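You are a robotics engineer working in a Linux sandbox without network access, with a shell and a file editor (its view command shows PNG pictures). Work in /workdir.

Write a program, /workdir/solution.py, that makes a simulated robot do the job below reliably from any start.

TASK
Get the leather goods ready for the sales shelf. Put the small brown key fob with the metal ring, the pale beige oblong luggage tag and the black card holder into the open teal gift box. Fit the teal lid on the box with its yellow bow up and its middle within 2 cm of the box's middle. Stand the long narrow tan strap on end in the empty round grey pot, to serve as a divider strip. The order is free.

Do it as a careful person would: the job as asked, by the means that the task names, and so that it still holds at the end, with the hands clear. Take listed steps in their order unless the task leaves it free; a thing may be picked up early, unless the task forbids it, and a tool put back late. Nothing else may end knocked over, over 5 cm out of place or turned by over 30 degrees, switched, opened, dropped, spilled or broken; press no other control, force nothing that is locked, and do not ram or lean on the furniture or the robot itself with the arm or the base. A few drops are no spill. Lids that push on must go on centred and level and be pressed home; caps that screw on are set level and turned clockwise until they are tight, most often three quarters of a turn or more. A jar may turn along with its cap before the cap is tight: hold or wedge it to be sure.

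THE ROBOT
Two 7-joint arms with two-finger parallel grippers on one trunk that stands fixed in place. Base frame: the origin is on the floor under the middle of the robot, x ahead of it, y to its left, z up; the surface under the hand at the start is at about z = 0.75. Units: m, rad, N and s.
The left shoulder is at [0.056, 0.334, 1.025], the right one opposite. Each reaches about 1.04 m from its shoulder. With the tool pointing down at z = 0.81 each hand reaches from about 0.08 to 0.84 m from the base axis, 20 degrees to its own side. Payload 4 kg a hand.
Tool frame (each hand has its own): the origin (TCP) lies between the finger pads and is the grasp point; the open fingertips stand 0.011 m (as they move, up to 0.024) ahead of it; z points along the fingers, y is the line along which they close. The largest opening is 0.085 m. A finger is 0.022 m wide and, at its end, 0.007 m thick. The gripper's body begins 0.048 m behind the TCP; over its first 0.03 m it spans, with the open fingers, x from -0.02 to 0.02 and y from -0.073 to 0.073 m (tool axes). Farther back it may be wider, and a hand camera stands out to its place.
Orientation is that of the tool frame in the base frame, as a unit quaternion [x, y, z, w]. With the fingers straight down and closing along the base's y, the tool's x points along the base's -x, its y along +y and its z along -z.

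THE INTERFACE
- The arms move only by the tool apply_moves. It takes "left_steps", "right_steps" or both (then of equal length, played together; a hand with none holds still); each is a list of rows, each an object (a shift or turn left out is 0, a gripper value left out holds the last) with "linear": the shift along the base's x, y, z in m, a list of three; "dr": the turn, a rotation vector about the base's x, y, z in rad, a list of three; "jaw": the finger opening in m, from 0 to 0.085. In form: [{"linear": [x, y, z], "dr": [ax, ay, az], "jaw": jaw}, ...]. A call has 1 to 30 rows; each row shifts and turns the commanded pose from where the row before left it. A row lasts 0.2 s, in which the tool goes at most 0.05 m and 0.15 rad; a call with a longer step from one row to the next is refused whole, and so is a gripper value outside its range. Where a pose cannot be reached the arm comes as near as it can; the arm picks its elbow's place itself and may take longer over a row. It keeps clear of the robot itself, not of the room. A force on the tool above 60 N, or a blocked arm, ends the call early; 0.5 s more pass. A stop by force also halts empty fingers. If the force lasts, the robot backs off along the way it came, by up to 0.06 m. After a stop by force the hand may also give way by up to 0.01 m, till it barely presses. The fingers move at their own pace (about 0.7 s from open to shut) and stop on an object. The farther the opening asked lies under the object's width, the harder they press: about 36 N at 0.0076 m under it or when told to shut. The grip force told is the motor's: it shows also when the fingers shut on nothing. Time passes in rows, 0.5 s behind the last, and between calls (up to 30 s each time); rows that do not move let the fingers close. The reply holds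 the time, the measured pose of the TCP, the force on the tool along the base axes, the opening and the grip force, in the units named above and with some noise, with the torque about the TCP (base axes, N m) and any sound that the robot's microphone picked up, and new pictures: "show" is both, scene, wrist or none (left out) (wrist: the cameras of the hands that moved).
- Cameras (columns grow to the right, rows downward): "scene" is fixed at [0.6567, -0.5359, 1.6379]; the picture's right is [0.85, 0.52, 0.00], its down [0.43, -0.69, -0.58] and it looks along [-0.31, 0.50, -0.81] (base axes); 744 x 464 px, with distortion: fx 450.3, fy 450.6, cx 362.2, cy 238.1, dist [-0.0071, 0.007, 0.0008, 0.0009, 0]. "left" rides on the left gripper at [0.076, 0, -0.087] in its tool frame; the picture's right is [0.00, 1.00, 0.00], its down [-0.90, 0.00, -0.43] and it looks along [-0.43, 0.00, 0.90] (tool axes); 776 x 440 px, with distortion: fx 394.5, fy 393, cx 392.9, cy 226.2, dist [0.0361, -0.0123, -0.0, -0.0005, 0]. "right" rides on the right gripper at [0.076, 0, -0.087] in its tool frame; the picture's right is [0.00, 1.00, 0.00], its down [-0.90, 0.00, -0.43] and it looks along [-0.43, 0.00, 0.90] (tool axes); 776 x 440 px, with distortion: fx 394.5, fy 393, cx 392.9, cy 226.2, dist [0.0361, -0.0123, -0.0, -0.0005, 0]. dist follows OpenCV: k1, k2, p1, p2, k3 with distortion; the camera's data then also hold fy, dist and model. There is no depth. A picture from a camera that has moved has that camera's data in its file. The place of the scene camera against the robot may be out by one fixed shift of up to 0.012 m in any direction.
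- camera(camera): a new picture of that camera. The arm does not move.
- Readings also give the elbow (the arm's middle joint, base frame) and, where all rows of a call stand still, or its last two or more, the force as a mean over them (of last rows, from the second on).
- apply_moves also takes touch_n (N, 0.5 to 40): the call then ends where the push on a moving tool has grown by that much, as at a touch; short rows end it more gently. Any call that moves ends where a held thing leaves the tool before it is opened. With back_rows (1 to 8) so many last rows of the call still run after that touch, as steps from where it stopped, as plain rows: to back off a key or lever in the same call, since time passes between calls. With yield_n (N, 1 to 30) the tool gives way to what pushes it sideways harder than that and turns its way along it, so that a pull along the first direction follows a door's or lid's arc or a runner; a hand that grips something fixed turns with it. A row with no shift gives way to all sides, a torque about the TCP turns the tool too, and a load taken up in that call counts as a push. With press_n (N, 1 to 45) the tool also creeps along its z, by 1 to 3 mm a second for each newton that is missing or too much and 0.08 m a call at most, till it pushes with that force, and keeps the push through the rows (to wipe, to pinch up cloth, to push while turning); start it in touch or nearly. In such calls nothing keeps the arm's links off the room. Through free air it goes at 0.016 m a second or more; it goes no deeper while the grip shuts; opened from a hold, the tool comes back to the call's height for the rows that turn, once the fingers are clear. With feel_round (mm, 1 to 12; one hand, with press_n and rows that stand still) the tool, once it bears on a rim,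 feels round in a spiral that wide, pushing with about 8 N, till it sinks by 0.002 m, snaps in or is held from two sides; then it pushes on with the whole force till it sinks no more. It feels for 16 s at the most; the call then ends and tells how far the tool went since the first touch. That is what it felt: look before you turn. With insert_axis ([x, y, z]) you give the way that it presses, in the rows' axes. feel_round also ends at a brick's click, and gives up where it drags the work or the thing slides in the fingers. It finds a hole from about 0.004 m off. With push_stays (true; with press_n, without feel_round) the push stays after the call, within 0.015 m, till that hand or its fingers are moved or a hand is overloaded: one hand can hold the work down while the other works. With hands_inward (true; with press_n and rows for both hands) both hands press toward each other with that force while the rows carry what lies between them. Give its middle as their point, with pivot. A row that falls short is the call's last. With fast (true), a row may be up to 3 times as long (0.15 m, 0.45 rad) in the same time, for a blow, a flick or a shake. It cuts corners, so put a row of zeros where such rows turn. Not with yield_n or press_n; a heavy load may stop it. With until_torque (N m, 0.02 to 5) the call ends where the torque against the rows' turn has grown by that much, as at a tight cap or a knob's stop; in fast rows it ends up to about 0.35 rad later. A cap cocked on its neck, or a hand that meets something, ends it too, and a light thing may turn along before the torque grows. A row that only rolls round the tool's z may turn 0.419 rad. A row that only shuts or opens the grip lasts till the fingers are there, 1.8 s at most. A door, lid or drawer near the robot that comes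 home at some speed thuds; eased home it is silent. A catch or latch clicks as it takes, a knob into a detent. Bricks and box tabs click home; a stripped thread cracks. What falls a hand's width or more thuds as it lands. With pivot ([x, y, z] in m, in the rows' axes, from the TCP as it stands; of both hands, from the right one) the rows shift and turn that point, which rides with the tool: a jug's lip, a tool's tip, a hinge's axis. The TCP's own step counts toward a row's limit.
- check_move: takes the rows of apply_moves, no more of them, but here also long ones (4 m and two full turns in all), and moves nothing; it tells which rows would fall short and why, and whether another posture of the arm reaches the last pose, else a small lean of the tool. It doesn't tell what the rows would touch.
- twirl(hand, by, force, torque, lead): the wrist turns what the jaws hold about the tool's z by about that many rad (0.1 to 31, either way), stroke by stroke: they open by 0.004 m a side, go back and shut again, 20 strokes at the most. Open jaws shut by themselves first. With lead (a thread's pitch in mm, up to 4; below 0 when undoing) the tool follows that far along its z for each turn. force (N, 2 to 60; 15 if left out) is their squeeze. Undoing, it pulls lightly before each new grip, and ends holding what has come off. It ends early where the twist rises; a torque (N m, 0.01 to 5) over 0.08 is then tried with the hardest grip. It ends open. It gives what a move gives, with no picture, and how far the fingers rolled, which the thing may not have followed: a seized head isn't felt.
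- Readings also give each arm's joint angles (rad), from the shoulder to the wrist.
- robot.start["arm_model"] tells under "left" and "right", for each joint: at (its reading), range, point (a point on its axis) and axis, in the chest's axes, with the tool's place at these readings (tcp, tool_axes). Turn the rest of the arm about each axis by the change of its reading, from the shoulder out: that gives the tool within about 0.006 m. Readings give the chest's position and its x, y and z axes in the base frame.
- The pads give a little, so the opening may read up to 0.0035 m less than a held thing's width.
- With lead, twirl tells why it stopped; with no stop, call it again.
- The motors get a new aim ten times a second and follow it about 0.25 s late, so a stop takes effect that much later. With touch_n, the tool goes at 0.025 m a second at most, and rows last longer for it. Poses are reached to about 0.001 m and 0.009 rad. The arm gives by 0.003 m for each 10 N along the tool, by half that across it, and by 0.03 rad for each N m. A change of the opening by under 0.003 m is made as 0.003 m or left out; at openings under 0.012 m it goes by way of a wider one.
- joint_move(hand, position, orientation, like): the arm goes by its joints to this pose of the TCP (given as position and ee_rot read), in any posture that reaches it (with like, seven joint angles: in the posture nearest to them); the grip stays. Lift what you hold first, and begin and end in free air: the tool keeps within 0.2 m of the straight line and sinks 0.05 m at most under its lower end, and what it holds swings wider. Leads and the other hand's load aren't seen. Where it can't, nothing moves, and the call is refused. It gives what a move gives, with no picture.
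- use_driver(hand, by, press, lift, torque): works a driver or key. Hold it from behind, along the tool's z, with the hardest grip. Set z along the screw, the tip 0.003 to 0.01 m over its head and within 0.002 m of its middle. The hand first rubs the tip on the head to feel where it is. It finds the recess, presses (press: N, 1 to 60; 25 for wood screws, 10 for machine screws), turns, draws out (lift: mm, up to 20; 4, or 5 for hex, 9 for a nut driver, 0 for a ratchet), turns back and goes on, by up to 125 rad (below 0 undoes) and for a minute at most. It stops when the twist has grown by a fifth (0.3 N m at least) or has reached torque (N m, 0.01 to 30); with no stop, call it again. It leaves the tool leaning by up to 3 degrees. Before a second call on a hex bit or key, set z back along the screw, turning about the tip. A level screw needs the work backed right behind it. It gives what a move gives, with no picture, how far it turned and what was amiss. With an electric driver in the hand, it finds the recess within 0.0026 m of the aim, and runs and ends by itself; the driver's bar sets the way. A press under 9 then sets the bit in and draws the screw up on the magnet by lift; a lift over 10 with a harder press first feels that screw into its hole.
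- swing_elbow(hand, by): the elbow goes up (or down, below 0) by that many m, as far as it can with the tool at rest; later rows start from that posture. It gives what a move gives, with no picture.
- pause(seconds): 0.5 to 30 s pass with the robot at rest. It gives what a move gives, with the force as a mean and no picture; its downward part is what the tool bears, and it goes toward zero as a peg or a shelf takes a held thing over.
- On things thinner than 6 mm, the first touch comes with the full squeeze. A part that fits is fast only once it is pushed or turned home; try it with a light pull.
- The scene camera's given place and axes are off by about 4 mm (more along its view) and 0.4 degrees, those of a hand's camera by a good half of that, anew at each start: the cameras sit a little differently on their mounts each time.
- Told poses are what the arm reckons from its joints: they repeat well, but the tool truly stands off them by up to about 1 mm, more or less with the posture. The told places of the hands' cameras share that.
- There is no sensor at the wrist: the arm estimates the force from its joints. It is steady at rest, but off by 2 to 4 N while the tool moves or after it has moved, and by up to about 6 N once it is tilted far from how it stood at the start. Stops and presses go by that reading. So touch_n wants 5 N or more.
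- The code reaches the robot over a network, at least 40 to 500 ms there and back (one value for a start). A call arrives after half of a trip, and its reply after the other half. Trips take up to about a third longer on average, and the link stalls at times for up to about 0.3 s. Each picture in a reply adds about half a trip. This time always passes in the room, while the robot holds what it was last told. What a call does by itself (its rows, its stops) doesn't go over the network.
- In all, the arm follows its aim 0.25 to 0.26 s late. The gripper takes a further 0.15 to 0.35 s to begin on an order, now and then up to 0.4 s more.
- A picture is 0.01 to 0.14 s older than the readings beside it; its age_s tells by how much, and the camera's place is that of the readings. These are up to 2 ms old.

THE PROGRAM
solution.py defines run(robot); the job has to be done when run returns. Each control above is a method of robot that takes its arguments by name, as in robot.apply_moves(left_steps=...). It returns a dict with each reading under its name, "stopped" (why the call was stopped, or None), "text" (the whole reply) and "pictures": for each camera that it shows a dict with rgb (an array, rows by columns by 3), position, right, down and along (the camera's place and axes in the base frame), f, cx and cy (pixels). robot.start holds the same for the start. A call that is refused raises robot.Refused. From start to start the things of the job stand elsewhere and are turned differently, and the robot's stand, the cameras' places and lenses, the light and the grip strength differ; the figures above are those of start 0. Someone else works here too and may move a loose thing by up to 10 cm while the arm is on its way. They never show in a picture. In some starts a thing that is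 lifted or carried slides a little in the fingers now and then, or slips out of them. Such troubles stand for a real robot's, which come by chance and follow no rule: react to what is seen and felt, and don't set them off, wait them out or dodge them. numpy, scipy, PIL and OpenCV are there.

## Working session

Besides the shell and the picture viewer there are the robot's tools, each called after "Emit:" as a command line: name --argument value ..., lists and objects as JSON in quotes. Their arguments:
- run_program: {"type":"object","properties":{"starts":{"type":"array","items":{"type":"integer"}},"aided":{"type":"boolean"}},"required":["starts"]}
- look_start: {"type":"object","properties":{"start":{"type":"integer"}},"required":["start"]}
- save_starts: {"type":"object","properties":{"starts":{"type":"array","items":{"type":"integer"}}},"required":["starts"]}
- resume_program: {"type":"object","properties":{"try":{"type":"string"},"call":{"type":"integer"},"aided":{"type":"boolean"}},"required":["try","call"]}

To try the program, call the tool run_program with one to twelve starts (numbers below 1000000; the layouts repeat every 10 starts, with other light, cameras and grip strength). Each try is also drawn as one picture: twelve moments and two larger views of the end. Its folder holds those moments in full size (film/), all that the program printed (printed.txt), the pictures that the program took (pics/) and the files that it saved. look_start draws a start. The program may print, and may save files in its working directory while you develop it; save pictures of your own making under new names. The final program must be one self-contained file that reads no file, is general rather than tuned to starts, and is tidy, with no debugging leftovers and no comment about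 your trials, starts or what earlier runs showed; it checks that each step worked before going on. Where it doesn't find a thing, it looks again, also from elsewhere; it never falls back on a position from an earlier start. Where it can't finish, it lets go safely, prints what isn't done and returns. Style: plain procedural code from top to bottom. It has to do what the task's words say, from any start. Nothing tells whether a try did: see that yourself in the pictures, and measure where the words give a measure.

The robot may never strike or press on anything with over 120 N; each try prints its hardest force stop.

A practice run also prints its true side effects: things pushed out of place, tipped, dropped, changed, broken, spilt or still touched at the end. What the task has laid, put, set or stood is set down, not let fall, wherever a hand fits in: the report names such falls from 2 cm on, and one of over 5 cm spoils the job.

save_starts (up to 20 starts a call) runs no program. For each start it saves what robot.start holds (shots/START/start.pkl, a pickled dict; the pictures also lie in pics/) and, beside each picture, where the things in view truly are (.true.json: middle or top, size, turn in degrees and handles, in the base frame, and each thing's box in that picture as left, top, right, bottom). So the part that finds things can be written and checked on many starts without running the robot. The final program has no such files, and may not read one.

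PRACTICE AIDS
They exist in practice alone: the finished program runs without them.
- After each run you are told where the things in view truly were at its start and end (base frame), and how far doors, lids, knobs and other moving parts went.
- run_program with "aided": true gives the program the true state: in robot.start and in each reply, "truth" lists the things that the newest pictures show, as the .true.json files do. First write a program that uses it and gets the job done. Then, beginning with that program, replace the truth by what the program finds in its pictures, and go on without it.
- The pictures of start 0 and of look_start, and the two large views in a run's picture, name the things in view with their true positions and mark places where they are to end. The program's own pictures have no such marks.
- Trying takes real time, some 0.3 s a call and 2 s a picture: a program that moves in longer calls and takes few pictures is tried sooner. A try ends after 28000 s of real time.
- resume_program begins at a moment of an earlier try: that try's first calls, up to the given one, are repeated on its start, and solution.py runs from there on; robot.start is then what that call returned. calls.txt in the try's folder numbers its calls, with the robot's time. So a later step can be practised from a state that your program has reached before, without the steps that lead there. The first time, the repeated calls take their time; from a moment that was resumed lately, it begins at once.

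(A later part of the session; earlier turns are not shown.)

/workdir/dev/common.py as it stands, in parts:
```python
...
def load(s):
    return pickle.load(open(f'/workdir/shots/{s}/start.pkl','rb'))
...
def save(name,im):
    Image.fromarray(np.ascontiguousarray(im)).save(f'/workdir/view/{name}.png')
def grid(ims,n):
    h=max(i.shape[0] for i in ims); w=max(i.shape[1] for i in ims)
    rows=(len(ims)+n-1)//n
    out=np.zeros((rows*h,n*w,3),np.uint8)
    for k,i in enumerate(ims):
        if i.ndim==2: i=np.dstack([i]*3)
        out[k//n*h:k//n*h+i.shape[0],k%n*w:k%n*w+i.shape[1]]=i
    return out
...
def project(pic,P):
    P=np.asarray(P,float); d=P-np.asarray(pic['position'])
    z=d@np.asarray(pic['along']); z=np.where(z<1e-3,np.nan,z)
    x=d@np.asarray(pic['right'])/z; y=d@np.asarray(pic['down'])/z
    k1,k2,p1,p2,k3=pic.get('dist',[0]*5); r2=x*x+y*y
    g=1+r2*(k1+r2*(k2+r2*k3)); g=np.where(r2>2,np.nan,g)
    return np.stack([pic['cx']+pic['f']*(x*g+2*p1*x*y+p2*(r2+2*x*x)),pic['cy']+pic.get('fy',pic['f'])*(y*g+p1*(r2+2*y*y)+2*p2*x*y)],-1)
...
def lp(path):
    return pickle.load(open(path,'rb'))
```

```bash
cd /workdir && cat dev/e7.py && cat dev/e8.py && cat dev/opt_box.py
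```

```text
def run(robot):
    init(robot)
    h='left'; n='leather key fob'; y=Y(n)
    mv('right',[0.4,-0.3,1.05],[0,0,0])
    if pick2(h,C(n)-0.011*np.array([np.cos(y),np.sin(y),0])*(-1),[yaw_near(h,y),0,0],0.022,0.036): into_box(h,n,0.022)
    n='plain card holder'; y0=Y(n); y=yaw_near(h,y0); v=np.array([-np.sin(y0),np.cos(y0),0]); s=np.sign(downR(y)[:,1]@v)
    if pick2(h,C(n)-v*0.008,[y,0,-s*0.035],0.0592,0.07): into_box(h,n,0.0592,-s*0.0026)
    mv(h,[0.4,0.35,1.05],[0.5,0,0])
    h='right'; n='leather luggage tag'
    if pick2(h,C(n),[yaw_near(h,Y(n)+np.pi/2),0,0],0.06,0.072): into_box(h,n,0.06)
    n='box lid'; c=C(n); y=yaw_near(h,Y(n)+np.radians(9))
    mv(h,[c[0],c[1],0.93],[y,0,0],jaw=0.04); go(h,[c[0],c[1],0.81]); shift(h,[0,0,-0.02],touch_n=5,step=0.002)
    play(h,[{'linear':[0,0,0.003]}]); grip(h,0,3); shift(h,[0,0,0.115],step=0.02); brief(h,'lid up'); tru(n)
    if held(h) and S['T'][n]['tilt']<2:
      off=C(n)-pose(h)[0]; off[2]-=0.026
      dy=yaw_near(h,Y('gift box')-Y(n),np.pi/2,0); R0=Rz(dy)@pose(h)[1]; off0=Rz(dy)@off; S['a'][h][0]+=dy
      for ex,ey,eyaw in [(0.0035,-0.0035,0),(-0.003,-0.003,0.015),(0.003,0.003,-0.015)]:
        tru('gift box'); box=C('gift box'); by=Y('gift box'); u=np.array([np.cos(by),np.sin(by),0]); v=np.array([-np.sin(by),np.cos(by),0])
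        b=box+ex*u+ey*v; b[2]=0.847; d=u+v
        T=Rot.from_rotvec(np.cross([0,0,1],d)/np.sqrt(2)*np.radians(6)).as_matrix()@Rz(eyaw)
        def lid_at(p,T,**k): return go(h,p-T@off0,T@R0,**k)
        lid_at(b+d*0.003+[0,0,0.03],T); lid_at(b+d*0.003+[0,0,0.004],T,step=0.004,touch_n=6); brief(h,'corner')
        lid_at(b-d*0.0045+[0,0,0.004],T,step=0.003); brief(h,'pushed'); tru(n); tru('gift box')
        lid_at(b-d*0.003+[0,0,0.004],T,step=0.003)
        lid_at(b-d*0.003+[0,0,-0.006],Rz(eyaw),step=0.002,turn=0.03,touch_n=6); brief(h,'level')
        shift(h,[0,0,-0.03],touch_n=6,step=0.003); brief(h,'seat'); tru(n); tru('gift box')
        if eyaw>=0: shift(h,[0,0,0.05],step=0.01)
    grip(h,0.04,3); shift(h,[0,0,0.1])
    n='leather strap'; y=yaw_near(h,Y(n)+np.pi/2,pref=-np.pi); d=np.array([np.cos(y),np.sin(y),0])
    th=np.radians(20)
    if not pick2(h,C(n)-d*0.05,[y,-th,0],0.03,0.044): return
    tru(n); snap(h,'strap_held'); tru('brush pot'); pot=C('brush pot') if 'brush pot' in S['T'] else np.array([0.68,-0.25,0.79])
    tilt=np.pi/2-th-np.radians(12); end=np.array([0,0,tip(0.03)])+0.115*np.array([-np.cos(th),0,np.sin(th)])
    shift(h,[0,0,0.08])
    ok=[]
    for yy in [-180,-150,-210,-120,-240,-90,-270]:
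        a=[np.radians(yy),tilt,0]; p=np.array([pot[0],pot[1],0.86])-rot(a)@end
        rows=path(h,p,a,step=0.2,turn=0.3)+[{'linear':[0,0,-0.11]}]
        t=robot.check_move(right_steps=rows)['text']; print(yy,t[:150])
        if 'every row' in t: ok.append((p,a))
    p,a=ok[0]; mv(h,p,a); brief(h,'over pot'); snap(h,'strap_over'); tru(n)
    shift(h,[0,0,-0.115],step=0.005,touch_n=5); brief(h,'strap down'); tru(n); snap(h,'strap_down')
    grip(h,0.05,3); tru(n); shift(h,-rot(a)[:,2]*0.06,step=0.02); snap(h,'strap_done'); tru(n)
def both(pl,al,pr,ar,name):
    L=path('left',pl,al); R=path('right',pr,ar); S['a']['left']=np.array(al,float); S['a']['right']=np.array(ar,float)
    n=max(len(L),len(R)); z={'linear':[0,0,0]}
    L+= [z]*(n-len(L)); R+=[z]*(n-len(R))
    for i in range(0,n,30): upd(S['robot'].apply_moves(left_steps=L[i:i+30],right_steps=R[i:i+30]))
    brief('left');brief('right')
    sn('left',name+'_left'); sn('right',name+'_right')
D={}
def sn(c,name):
    pic=snap(c); pic=dict(pic); pic['png']=cv2.imencode('.png',pic.pop('rgb'))[1]
    D[name]={'pic':pic,'pose':pose(c),'T':dict(S['T']),'w':S['r'][c+'_gripper_width']}
def run(robot):
    init(robot); h=np.pi/2
    both([0.36,0.25,1.17],[0,0,0],[0.36,-0.25,1.17],[0,0,0],'A')
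    both([0.45,0.25,1.1],[0,0,0],[0.45,-0.25,1.1],[0,0,0],'B')
    both([0.45,0.25,1.1],[h,0,0],[0.45,-0.25,1.1],[-h,0,0],'C')
    both([0.45,0.25,1.1],[2*h,0,0],[0.45,-0.25,1.1],[-2*h,0,0],'D')
    both([0.45,0.25,0.94],[2*h,0,0],[0.45,-0.25,0.94],[-2*h,0,0],'E')
    both([0.45,0.25,0.94],[h,0,0],[0.45,-0.25,0.94],[-h,0,0],'F')
    both([0.45,0.25,0.94],[0,0,0],[0.45,-0.25,0.94],[0,0,0],'G')
    mv('right',[0.4,-0.35,1.05],[0,0,0])
    for h,names in [('left',['leather key fob','plain card holder','gift box']),('right',['gift box','leather luggage tag','leather strap','box lid','brush pot'])]:
        for n in names:
            if n not in S['T']: continue
            c=C(n); y=yaw_near(h,Y(n)+(np.pi/2 if n in('leather luggage tag','leather strap') else 0),pref=0.7 if h=='left' else -0.7)
            if n in('gift box','brush pot'): y=yaw_near(h,y,np.pi/2,0)
            mv(h,[c[0],c[1],0.96],[y,0,0]); sn(h,n+'_hi_'+h)
            mv(h,[c[0],c[1],0.9 if n=='gift box' else 0.865],[y,0,0]); sn(h,n+'_lo_'+h)
            mv(h,[c[0],c[1],0.94],[y,0,0])
        if h=='left': mv(h,[0.4,0.35,1.05],[0,0,0])
    pickle.dump(D,open('data.pkl','wb'))
import numpy as np
from scipy.spatial.transform import Rotation as Rot
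from scipy.optimize import differential_evolution, minimize
def tip(w): return 0.011+np.sqrt(0.0575**2-(0.037-(0.085-w)/2)**2)-0.044
def seg(a,b,n=12): return np.linspace(a,b,n)
def hand(w):
    t=tip(w); P=[]
    y1=0.0682-(0.085-w)/2; z1=t-0.051
    # driver end
    al=np.linspace(-0.2,0.8,200); e=np.stack([0.0306+0.0317*np.cos(al),0.0549+0.0317*np.sin(al)-0.1384],1)
    e=e[np.argmin(abs(np.hypot(e[:,0]-y1,e[:,1]-z1)-0.0477))]
    for s in (-1,1):
        for x in (-1,1):
            P+=[seg([x*.011,s*(w/2+.007),t],[x*.011,s*(w/2+.014),t-.035]),seg([x*.0135,s*(w/2+.014),t-.033],[x*.0135,s*(y1+.004),z1+.0045]),seg([x*.0135,s*(y1+.0057),z1],[x*.0135,s*(e[0]+.0057),e[1]],20)]
            P+=[seg([x*.0195,s*(y1-.018+.005),z1+.0065],[x*.0195,s*.018,-.078])]
    for x in np.linspace(.06,.096,8):
        for y in (-.021,.021): P+=[[[x,y,-.082-(abs(x-.082))*.45]]]
    for x in np.linspace(-.065,-.03,8):
        for y in (-.02,.02): P+=[[[x,y,-.085]]]
    return np.vstack(P)
def rect(x0,x1,y0,y1,z,r):
    a=np.linspace(0,np.pi/2,5); return np.vstack([np.stack([cx+r*np.cos(a+k*np.pi/2),cy+r*np.sin(a+k*np.pi/2),0*a+z],1) for k,(cx,cy) in enumerate([(x1-r,y1-r),(x0+r,y1-r),(x0+r,y0+r),(x1-r,y0+r)])])
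items={'fob':(0.022,rect(-.044,.029,-.013,.013,tip(.022),.01),[ -0.005,0,tip(.022)]),
 'tag':(0.06,rect(-.05,.05,-.03,.03,tip(.06),.005),[0,0,tip(.06)]),
 'card':(0.0592,np.vstack([rect(-.051,.051,-.0297,.037,tip(.0592),.003),[[.041,.0455,tip(.0592)],[-.041,.0455,tip(.0592)]]]),[0,.004,tip(.0592)])}
for name,(w,I,com) in items.items():
    H=np.vstack([hand(w),hand(w+0.007)])
    for fall in [0.002,0.01,0.015,0.02,0.025,0.03,0.035,0.04]:
        def clr(q):
            R=Rot.from_euler('ZYX',[q[2],q[4],q[3]]).as_matrix()@np.diag([-1,1,-1])
            o=np.array([q[0],q[1],fall-(R@com)[2]])
            P=np.vstack([H,I])@R.T+o
            m=np.max(abs(P[:,:2]),1)
            d=np.maximum(abs(m-0.06375)-0.00175,P[:,2]-0.093)
            d[:len(H)-32*0]=d[:len(H)]
            ins=np.maximum(0.062-m,P[:,2]-0.093)
            return min(ins.min(),0.01+10*P[:,2].min())
        r=differential_evolution(lambda q:-clr(q),[(-.03,.03),(-.03,.03),(0,np.pi/4),(-.6,.6),(-.5,.5)],seed=1,tol=1e-4,maxiter=150,popsize=14)
        print(name,fall,'clear %.1f mm'%(-r.fun*1e3),np.round(r.x[:2],4),np.round(np.degrees(r.x[2:]),1))
```

```bash
cd /workdir && cat > dev/data9.py <<'EOF'
from common import *
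_c={}
def D9(s):
    if s not in _c:
        D=lp(f'/workdir/runs/009_start{s}/data.pkl')
        for k,v in D.items():
            v['pic']['rgb']=cv2.imdecode(v['pic'].pop('png'),1)
        _c[s]=D
    return _c[s]
EOF
cd dev && python -c "
from data9 import *
D=D9(22); print(list(D))
ks=[k for k in D if k[1]=='_']
save('t1',grid([cv2.resize(D[k]['pic']['rgb'],None,fx=.62,fy=.62,interpolation=cv2.INTER_AREA) for k in ks],4))
ks=[k for k in D if k[1]!='_']
save('t2',grid([cv2.resize(D[k]['pic']['rgb'],None,fx=.62,fy=.62,interpolation=cv2.INTER_AREA) for k in ks],4))
print(D['B_left']['T'])
"; ls ../runs/009_start22 ../runs/009_start22/pics | head -30
```

```text
['A_left', 'A_right', 'B_left', 'B_right', 'C_left', 'C_right', 'D_left', 'D_right', 'E_left', 'E_right', 'F_left', 'F_right', 'G_left', 'G_right', 'leather key fob_hi_left', 'leather key fob_lo_left', 'plain card holder_hi_left', 'plain card holder_lo_left', 'gift box_hi_left', 'gift box_lo_left', 'gift box_hi_right', 'gift box_lo_right', 'leather luggage tag_hi_right', 'leather luggage tag_lo_right', 'leather strap_hi_right', 'leather strap_lo_right', 'box lid_hi_right', 'box lid_lo_right', 'brush pot_hi_right', 'brush pot_lo_right']
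{'leather key fob': {'name': 'leather key fob', 'centre': [0.386, 0.355, 0.753], 'size': [0.073, 0.027, 0.007], 'yaw': 179.0, 'tilt': 0, 'foot_top_z': [0.75, 0.757]}, 'leather luggage tag': {'name': 'leather luggage tag', 'centre': [0.434, -0.137, 0.751], 'size': [0.06, 0.1, 0.003], 'yaw': -45.0, 'tilt': 0, 'foot_top_z': [0.75, 0.753]}, 'plain card holder': {'name': 'plain card holder', 'centre': [0.523, 0.244, 0.753], 'size': [0.102, 0.075, 0.007], 'yaw': -88.0, 'tilt': 0, 'foot_top_z': [0.75, 0.757]}, 'box lid': {'name': 'box lid', 'centre': [0.612, -0.141, 0.776], 'size': [0.139, 0.139, 0.052], 'yaw': 179.0, 'tilt': 0, 'foot_top_z': [0.75, 0.802]}, 'gift box': {'name': 'gift box', 'centre': [0.59, 0.1, 0.798], 'size': [0.131, 0.131, 0.097], 'yaw': 90.0, 'tilt': 0, 'foot_top_z': [0.75, 0.847]}, 'leather strap': {'name': 'leather strap', 'centre': [0.402, 0.027, 0.751], 'size': [0.03, 0.13, 0.003], 'yaw': -10.0, 'tilt': 0, 'foot_top_z': [0.75, 0.753]}, 'rivet press ram': {'name': 'rivet press ram', 'centre': [0.79, 0.3, 0.895], 'moves': 'slides', 'axis': [0.0, 0.0, -1.0], 'now': -0.0, 'shut_open': [0.0, 0.026]}, 'rivet press lever': {'name': 'rivet press lever', 'centre': [0.828, 0.334, 1.039], 'handles': [[0.866, 0.334, 1.109]], 'moves': 'turns', 'axis': [0.0, 1.0, 0.0], 'pivot': [0.76, 0.334, 0.91], 'now': -0.0, 'shut_open': [0.0, 55.0]}, 'brown whisker': {'name': 'brown whisker', 'centre': [0.694, 0.155, 0.756], 'size': [0.026, 0.005, 0.003], 'yaw': 74.0, 'tilt': 0, 'foot_top_z': [0.754, 0.758]}, 'brown nose': {'name': 'brown nose', 'centre': [0.701, 0.181, 0.755], 'size': [0.009, 0.008, 0.001], 'yaw': 96.0, 'tilt': 0, 'foot_top_z': [0.754, 0.755]}, 'brown cat holder': {'name': 'brown cat holder', 'centre': [0.693, 0.18, 0.753], 'size': [0.102, 0.075, 0.007], 'yaw':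 96.0, 'tilt': 0, 'foot_top_z': [0.75, 0.757]}, 'crooked brown whisker': {'name': 'crooked brown whisker', 'centre': [0.709, 0.209, 0.756], 'size': [0.026, 0.005, 0.003], 'yaw': 144.0, 'tilt': 0, 'foot_top_z': [0.754, 0.758]}, 'brush pot': {'name': 'brush pot', 'centre': [0.457, -0.386, 0.792], 'size': [0.064, 0.064, 0.085], 'yaw': -147.0, 'tilt': 0, 'foot_top_z': [0.75, 0.835]}}
../runs/009_start22:
calls.txt
data.pkl
film
film.png
pics
printed.txt
solution.py

../runs/009_start22/pics:
000_left.json
000_left.png
000_right.json
000_right.png
000_scene.json
000_scene.png
002_left.json
002_left.png
003_right.json
003_right.png
005_left.json
005_left.png
006_right.json
006_right.png
009_left.json
009_left.png
010_right.json
010_right.png
012_left.json
012_left.png
```

View /workdir/view/t1.png

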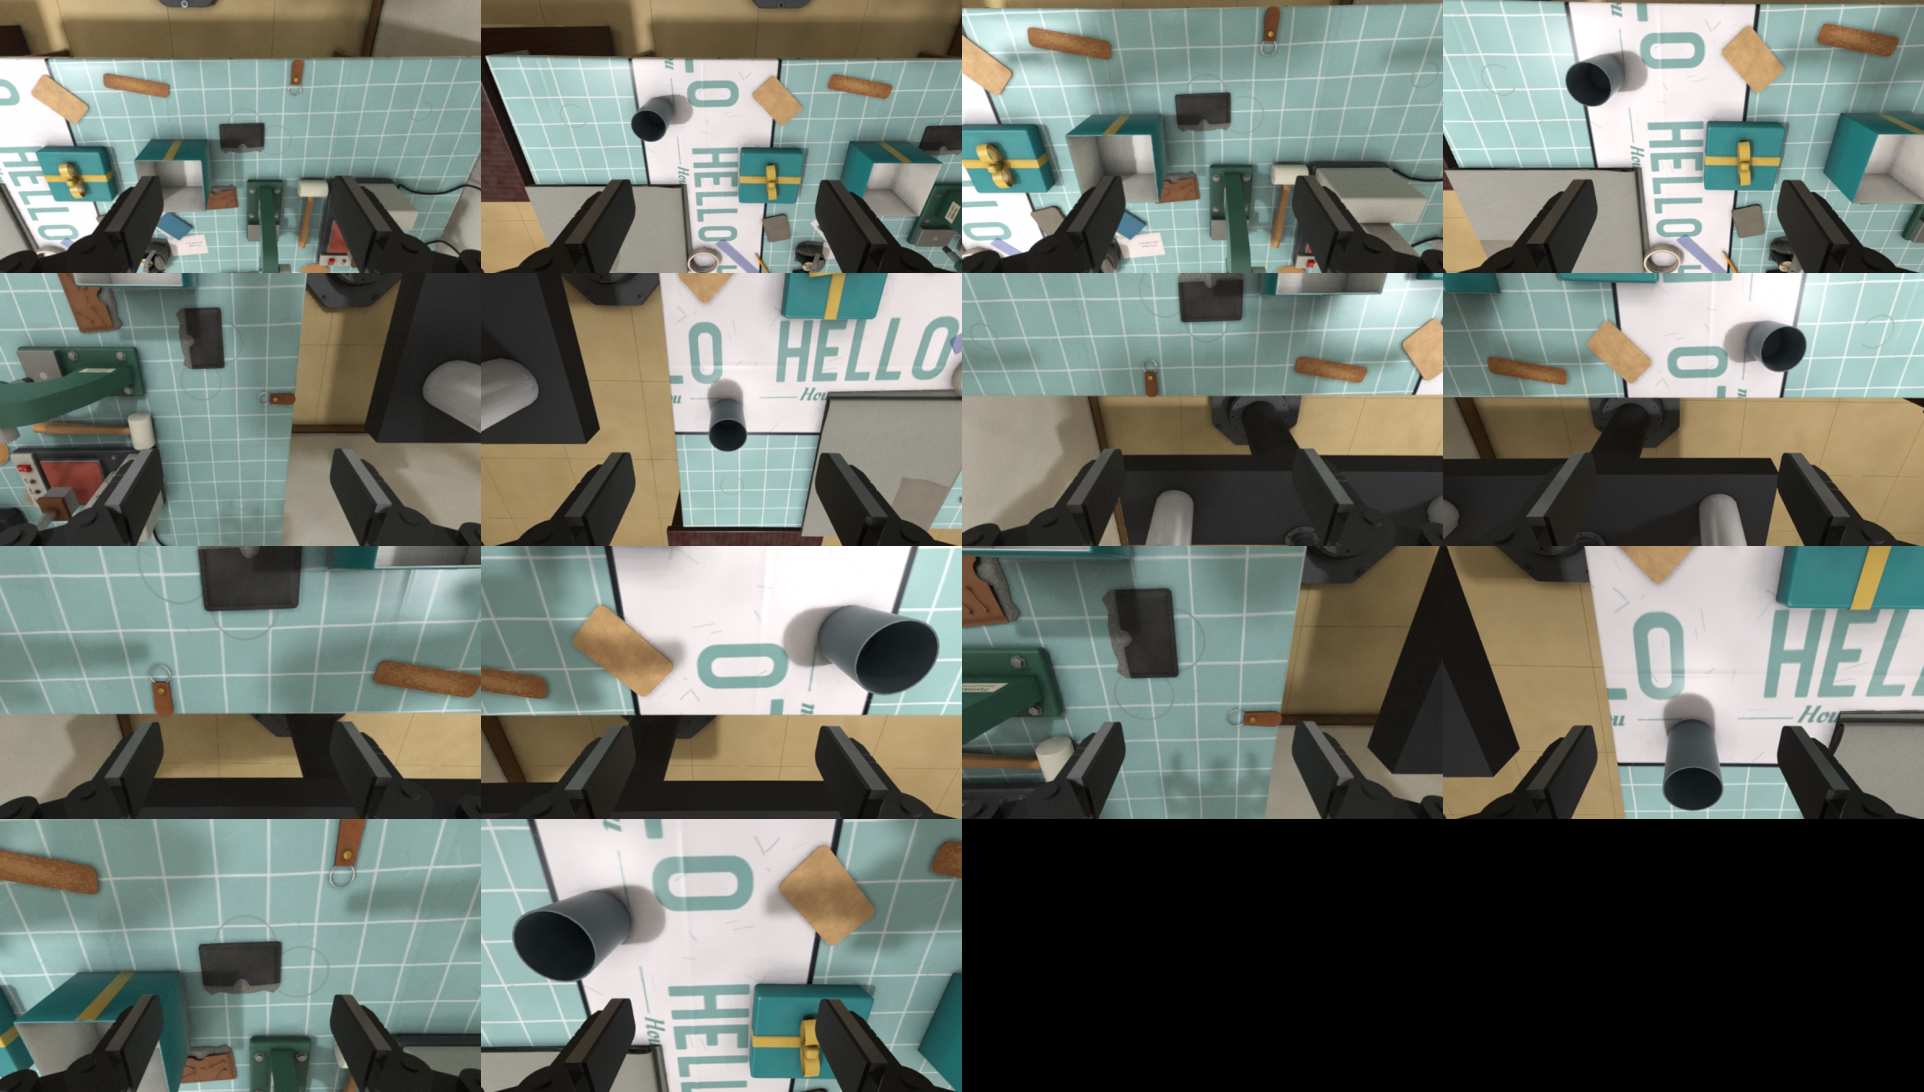

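View /workdir/view/t2.png

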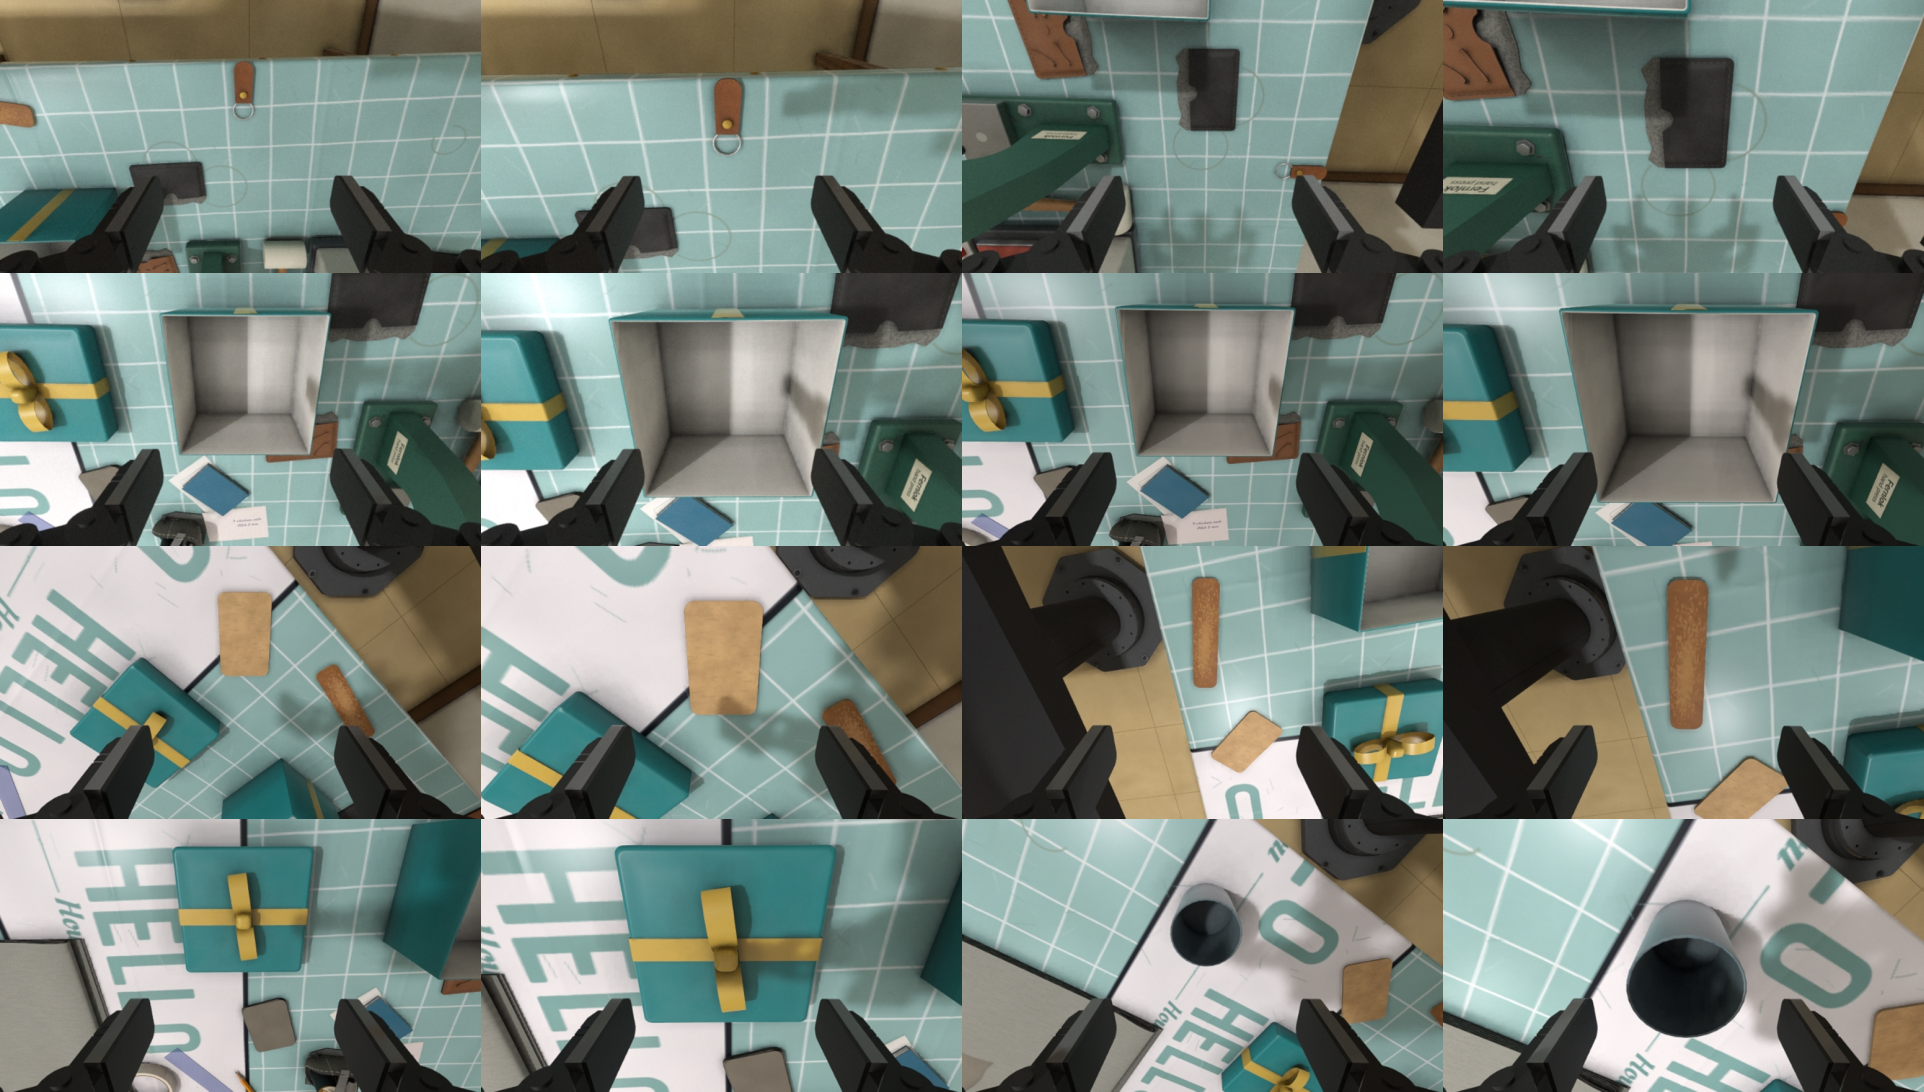

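```bash
cd /workdir/dev && python -c "
from data9 import *
ims=[]
for s in range(20,30):
    D=D9(s)
    ims+=[cv2.resize(D[k]['pic']['rgb'],None,fx=.62,fy=.62,interpolation=cv2.INTER_AREA) for k in ['B_right','B_left']]
save('t1',grid(ims,4))
ims=[cv2.resize(load(s)['pictures']['scene']['rgb'],None,fx=.65,fy=.65,interpolation=cv2.INTER_AREA) for s in range(0,12)]
save('t2',grid(ims,4))
"
```

```text
(no output)
```

View /workdir/view/t1.png

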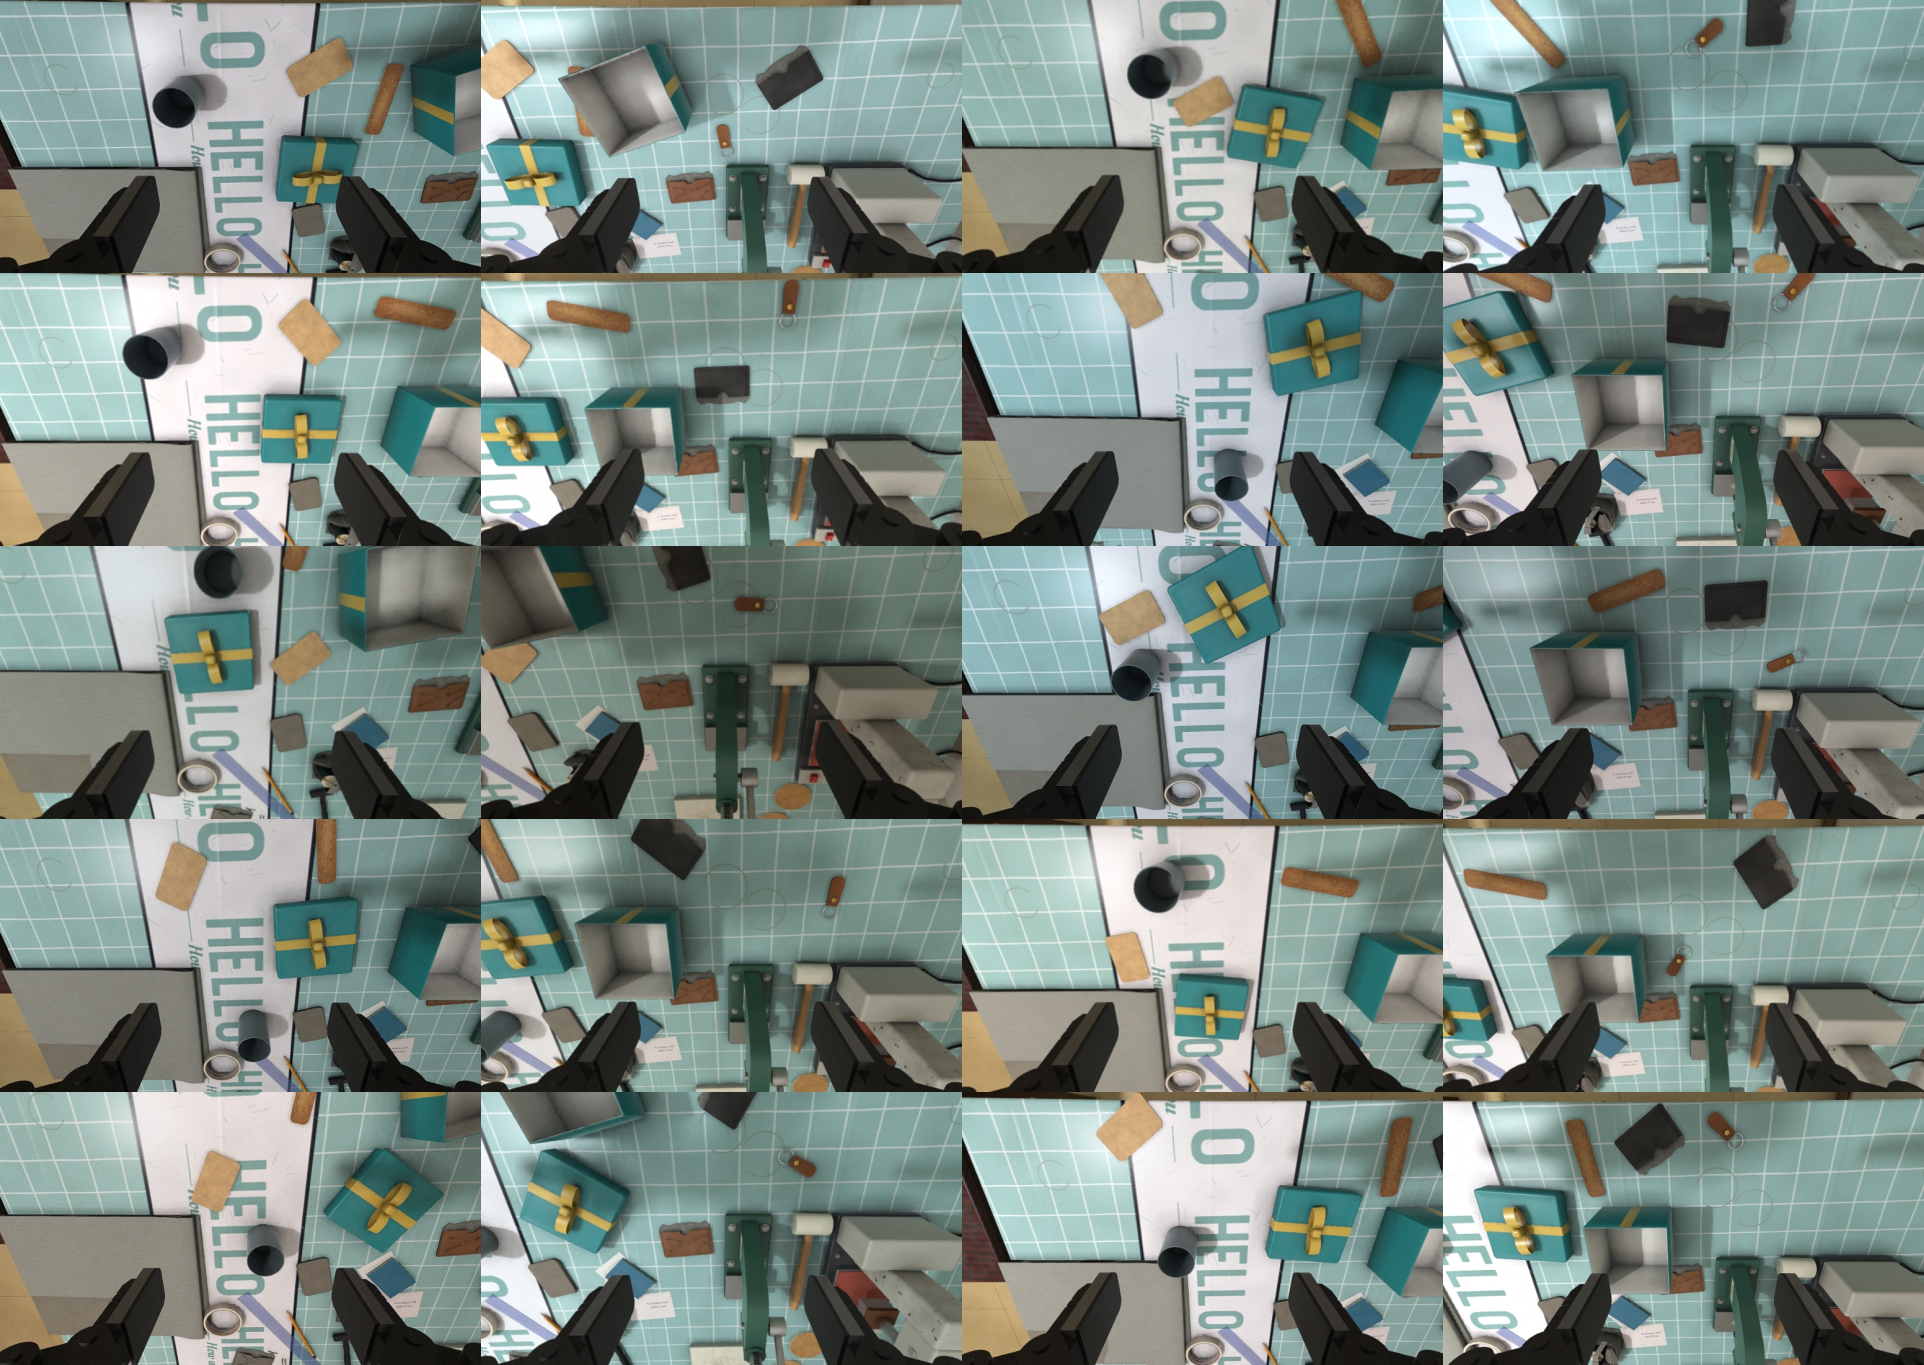

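View /workdir/view/t2.png

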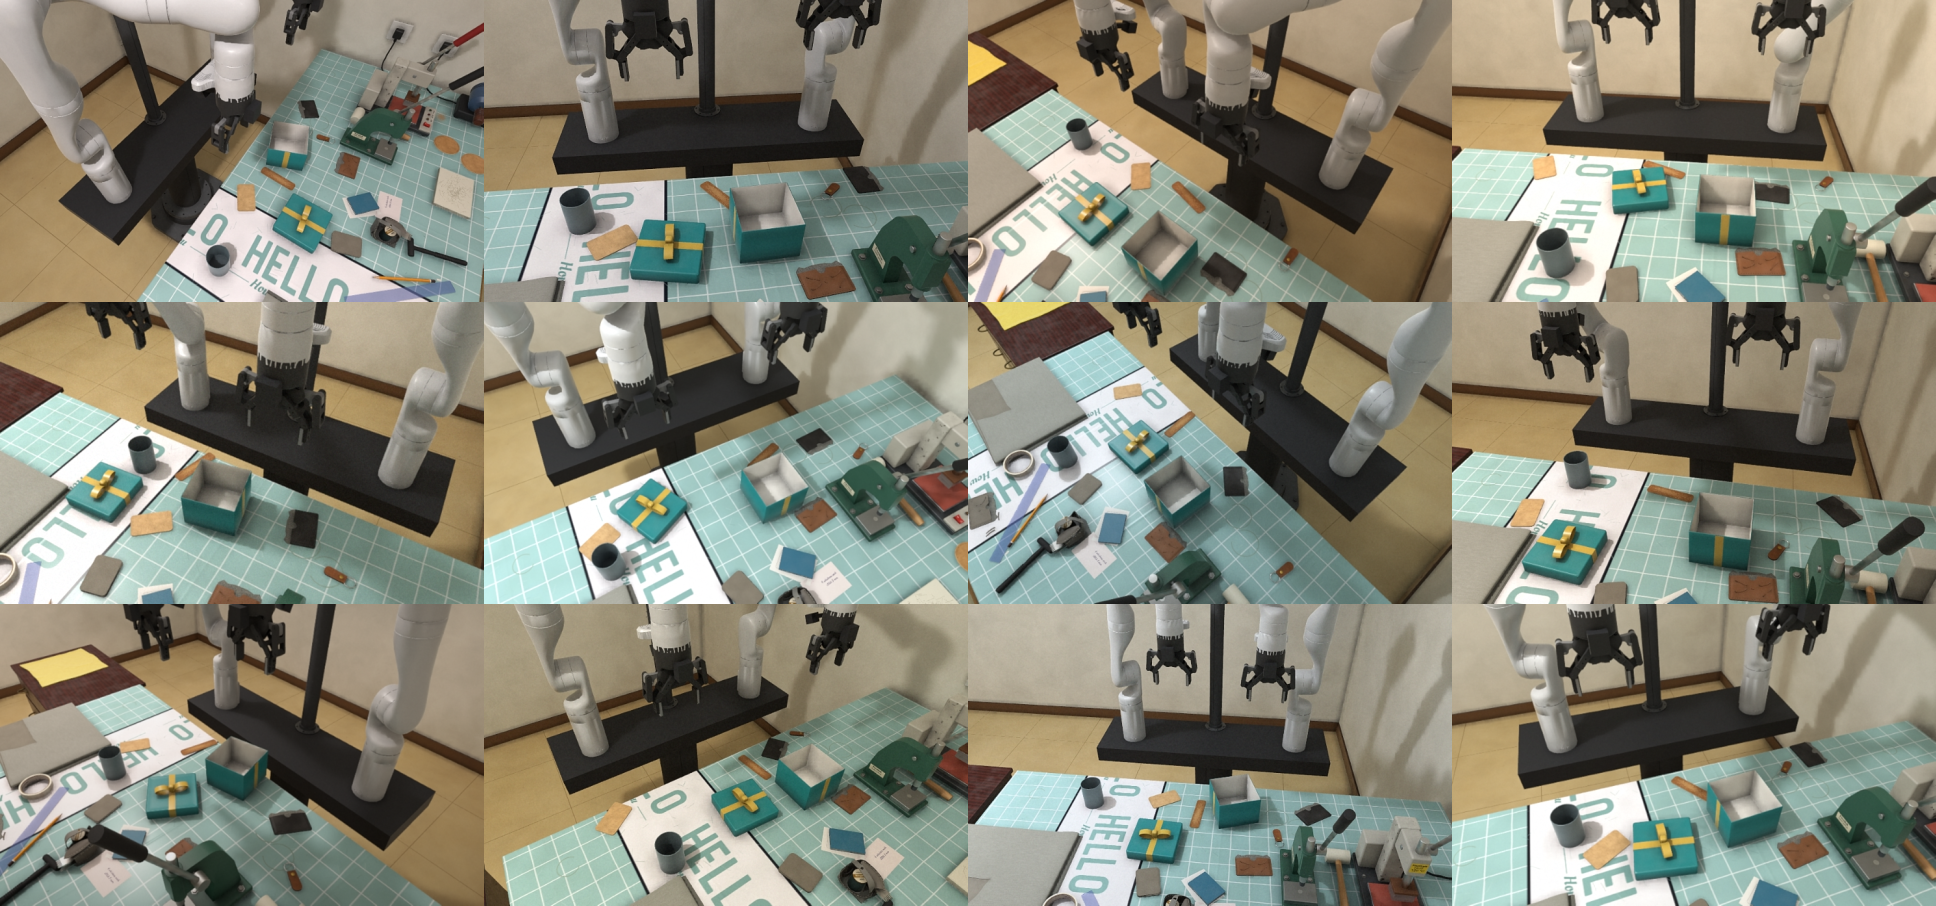

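```bash
cd /workdir/dev && cat > cal0.py <<'EOF'
from data9 import *
from scipy.optimize import least_squares
import time,sys
TABLE=0.75
def cam(pic,d=np.zeros(6)):
    R=np.array([pic['right'],pic['down'],pic['along']]).T
    return np.array(pic['position'])+R@d[:3], R@Rot.from_rotvec(d[3:]).as_matrix()
def fix(pic,d):
    p,R=cam(pic,d); q=dict(pic); q.update(position=p,right=R[:,0],down=R[:,1],along=R[:,2]); return q
RES=0.001
xs=np.arange(0.25,0.85,RES); ys=np.arange(-0.65,0.65,RES)
G=np.stack(list(np.meshgrid(xs,ys))+[np.full((len(ys),len(xs)),TABLE)],-1)
def rect(pic):
    uv=np.nan_to_num(project(pic,G),nan=-99).astype(np.float32)
    g=np.log(cv2.cvtColor(pic['rgb'],cv2.COLOR_RGB2GRAY).astype(np.float32)+10)
    m=np.ones(g.shape,np.uint8); m[275:,:270]=0; m[275:,510:]=0
    im=cv2.remap(g,uv[...,0],uv[...,1],cv2.INTER_LINEAR); ok=cv2.remap(m,uv[...,0],uv[...,1],cv2.INTER_NEAREST)
    im=cv2.GaussianBlur(im,(0,0),1.0)-cv2.GaussianBlur(im,(0,0),4)
    return im,cv2.erode(ok,np.ones((41,41),np.uint8))
def match(A,B,H=13,S=12):
    a,ma=A;b,mb=B; m=ma&mb; m[:H+S]=0;m[-H-S:]=0;m[:,:H+S]=0;m[:,-H-S:]=0
    c=cv2.goodFeaturesToTrack(np.clip(a,-.1,.1),150,0.05,15,mask=m,blockSize=9)
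    out=[]
    for x,y in ([] if c is None else c[:,0].astype(int)):
        s=cv2.matchTemplate(b[y-H-S:y+H+S+1,x-H-S:x+H+S+1],a[y-H:y+H+1,x-H:x+H+1],cv2.TM_CCOEFF_NORMED)
        _,v,_,(i,j)=cv2.minMaxLoc(s)
        if v>0.85 and 0<i<2*S and 0<j<2*S:
            dx=.5*(s[j,i-1]-s[j,i+1])/(s[j,i-1]-2*v+s[j,i+1]); dy=.5*(s[j-1,i]-s[j+1,i])/(s[j-1,i]-2*v+s[j+1,i])
            out.append([G[y,x],G[y,x]+[(i-S+dx)*RES,(j-S+dy)*RES,0]])
    return np.array(out).reshape(-1,2,3)
def calibrate(pics,verbose=False):
    V=[rect(p) for p in pics]; obs=[]
    for i in range(len(V)):
        for j in range(i):
            m=match(V[i],V[j])
            if len(m)>3: obs.append((i,j,[(m[:,k]-cam(pics[q])[0])@cam(pics[q])[1] for k,q in enumerate((i,j))]))
    def res(d,split=False):
        out=[]
        for i,j,rays in obs:
            P=[]
            for q,r in zip((i,j),rays):
                p,R=cam(pics[q],d); w=r@R.T; P.append((p+w*((TABLE-p[2])/w[:,2:]))[:,:2])
            out.append((P[0]-P[1]).ravel()/0.0005)
        if split: return out
        return np.concatenate(out+[d/np.r_[[.003]*3,[.004]*3]])
    d=np.zeros(6)
    for f in (4,1): d=least_squares(res,d,loss='cauchy',f_scale=f,x_scale=0.001).x
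    if verbose:
        for (i,j,_),r in zip(obs,res(d,True)): print(i,j,len(r)//2,np.median(r.reshape(-1,2),0)*.5,np.median(abs(r))*.5)
    return d,np.median(abs(res(d)))*.5,len(res(d))//2
if __name__=='__main__':
    out={}
    for s in range(20,30):
        D=D9(s)
        for h in ('left','right'):
            t=time.time()
            d,e,n=calibrate([D[k+'_'+h]['pic'] for k in 'ABCDEFG'],s==20)
            d2,e2,n2=calibrate([D[k]['pic'] for k in D if k.endswith(h) and ('_hi_' in k or k[1]=='_')])
            out[s,h]=(d,d2)
            print(s,h,d*1e3,'%.2f'%e,n,'|',np.round((d2-d)*1e3,1),'%.2f'%e2,n2,'%.1fs'%(time.time()-t))
    pickle.dump(out,open('cal.pkl','wb'))
EOF
python cal0.py
```

```text
1 0 124 [ 0.1761 -0.038 ] 0.2182601744918078
2 0 79 [0.2297 0.0457] 0.323322580025015
2 1 79 [0.0252 0.1893] 0.20300191692490532
3 0 44 [ 0.1854 -0.0391] 0.29830590995294504
3 1 43 [-0.1122  0.0267] 0.20316434603447064
3 2 40 [-0.2129 -0.0837] 0.2681049856941842
4 0 33 [ 0.644  -0.0861] 0.5364672483986754
4 1 31 [ 0.2492 -0.1331] 0.2593923002681686
4 2 29 [0.1512 0.0261] 0.2403125509145565
4 3 32 [ 0.2617 -0.1575] 0.27270735059040097
5 0 43 [ 0.6393 -0.1663] 0.43065788409971106
5 1 43 [0.3625 0.0108] 0.357751341044904
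5 2 47 [ 0.3009 -0.1157] 0.2361962865193301
5 3 32 [ 0.4518 -0.1877] 0.43081339891676285
5 4 31 [0.2234 0.0373] 0.27235241130549315
6 0 66 [0.6065 0.1291] 0.48662765179111056
6 1 67 [0.2497 0.1361] 0.2666784885793777
6 2 53 [0.2323 0.1608] 0.2776581565973324
6 3 34 [0.3687 0.0686] 0.2912753436379867
6 4 33 [0.1378 0.2845] 0.27490981576394624
6 5 46 [-0.0715  0.2984] 0.3013290888697062
20 left [ 0.085   0.3135 -1.5941  0.2548  4.4924  4.4239] 0.29 1032 | [ 0.1 -0.   0.2  0.  -0.3  0.3] 0.30 1785 2.9s
1 0 110 [-0.2181 -0.0314] 0.1837151229334144
2 0 58 [-0.0206  0.1254] 0.10849456759171039
2 1 57 [0.123 0.221] 0.19526391979929336
3 0 54 [-0.3259  0.0728] 0.17701577332238094
3 1 48 [-0.2921  0.0408] 0.15901948758942352
3 2 29 [-0.1943 -0.0394] 0.13230029847108304
4 0 27 [-0.0992 -0.0803] 0.2199435841924724
4 1 26 [-0.0297  0.0315] 0.17186700340446337
4 2 21 [ 0.0362 -0.0661] 0.10614258275079558
4 3 35 [ 0.2386 -0.0588] 0.20175421465062904
5 0 41 [ 0.1055 -0.0502] 0.11651970003531686
5 1 39 [0.246 0.025] 0.1785049605774608
5 2 44 [ 0.1209 -0.2114] 0.16472362023040032
5 3 18 [ 0.342  -0.0602] 0.2518685703458978
5 4 17 [ 0.1188 -0.1103] 0.17412146165945996
6 0 55 [-0.0989 -0.1643] 0.19410744457393214
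6 1 55 [ 0.0824 -0.0548] 0.11954337153882721
6 2 37 [-0.1604 -0.2888] 0.23687749444152584
6 3 24 [ 0.5322 -0.2462] 0.3705935232571761
6 4 21 [ 0.2245 -0.1267] 0.18299352438083671
6 5 35 [-0.2628 -0.0602] 0.15977935181843428
20 right [-1.7582  2.1644  5.0559 -0.632  -0.9119 -2.1537] 0.17 854 | [ 0.2 -0.  -0.4 -0.2 -0.1 -0.9] 0.21 1687 3.1s
21 left [-1.0439 -2.3274 -1.8284  4.0025 -0.4353  3.6319] 0.24 1017 | [-0.1  0.  -0.4 -0.2  1.  -3.3] 0.25 1610 2.6s
21 right [-0.9928  1.4093 -1.2956 -0.9084  0.7884 -6.3614] 0.19 931 | [ 0.   0.2 -0.5  0.1 -0.6  1.9] 0.22 1721 3.4s
22 left [-1.5283  1.7147 -2.0975 -0.5225  0.6807  2.1886] 0.34 1110 | [-0.4  0.2 -0.4  0.3  0.5  1. ] 0.36 1926 2.9s
22 right [-1.6309  1.127   6.0693  1.5042  9.5841 -5.5326] 0.22 818 | [-0.2  0.1  0.4  0.5 -0.2  1.9] 0.28 1608 3.1s
23 left [-0.459   0.9175  0.9437 -3.331  -0.2147 -4.8592] 0.26 1055 | [-0.   0.   0.3  0.2 -0.3  1.1] 0.24 1815 2.8s
23 right [ 1.0304  0.5224 -0.1639 -2.2957 -1.9861  0.9896] 0.18 911 | [-0.1 -0.1  1.   0.4  1.6 -5.3] 0.27 1546 2.8s
24 left [-2.8357  1.4637  0.2589 -2.096   2.0143 -1.6145] 0.24 947 | [-0.  -0.3  1.  -0.  -0.2  1. ] 0.32 1610 2.8s
24 right [ 0.2934 -1.8068  5.1172  2.0654  1.7093 -2.8301] 0.25 693 | [-0.1  0.3 -0.4  0.4 -0.   0.6] 0.30 1559 3.3s
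25 left [ 2.0186 -0.4919  5.7578 -1.1535  2.0439  1.1118] 0.33 1200 | [-0.1  0.1 -0.8 -0.2  0.5 -0.9] 0.32 1811 2.9s
25 right [-1.8149  0.9953  3.4987  0.9855  2.6606 -0.6848] 0.19 992 | [ 0.1  0.3 -0.1  0.4 -1.   2.8] 0.25 1827 3.6s
26 left [-0.5533 -1.1574  0.0962  2.2099 -0.9972 -2.4469] 0.28 1062 | [ 0.1  0.  -0.3 -0.  -1.3  4.6] 0.28 1704 2.9s
26 right [ 0.1673 -2.4789 -3.0738  1.9104 -2.6302 -1.8094] 0.16 1057 | [ 0.2  0.1  0.1  0.1 -1.3  3.5] 0.23 1712 3.0s
27 left [ 2.6187 -3.0506 -3.7874 -1.4754 -2.811  -3.2303] 0.26 1085 | [-0.   0.1  0.3  0.2  0.2 -0.5] 0.26 1699 2.4s
27 right [-0.344  -1.3663  2.409  -0.816   3.1654 -1.5496] 0.30 778 | [-0.3 -0.   0.5  0.2  0.1  2.1] 0.31 1388 2.9s
28 left [ 2.1183 -1.9314 -1.3008 -2.6754  5.1218 -5.2889] 0.38 978 | [ 0.1 -0.   0.7  0.3 -0.6  1.2] 0.38 1571 2.8s
28 right [-1.791   1.3324 -2.4928  1.551  -2.7746 -3.9695] 0.24 1001 | [ 0.3 -0.3 -0.5 -0.9 -1.7  4. ] 0.36 1994 3.1s
29 left [-2.3685 -2.0569 -5.1839  0.7295 -6.289   5.48  ] 0.29 1098 | [-0.1  0.1  0.   0.2  0.9 -2.5] 0.28 1712 2.8s
29 right [-0.06   -0.6648 -2.0679 -0.0155  4.9715 -4.5465] 0.22 882 | [-0.  -0.1  0.2 -0.1 -0.2  0.8] 0.25 1492 3.2s
```

```bash
cd /workdir/dev && python -c "
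from cal0 import *
cal=lp('cal.pkl')
ims=[]
for s in (22,25):
  D=D9(s)
  for n,h,z,res in [('gift box','right',.847,.00035),('box lid','right',.779,.00035),('brush pot','right',.835,.0002),('plain card holder','left',.755,.00028),('leather key fob','left',.753,.0002),('leather strap','right',.753,.00032)]:
    v=D[n+'_lo_'+h]; t=v['T'][n]
    ims.append(top(fix(v['pic'],cal[s,h][1]),t['centre'],np.radians(t['yaw']),z,n=460,res=res))
save('t1',grid(ims,4))
"
```

```text
(no output)
```

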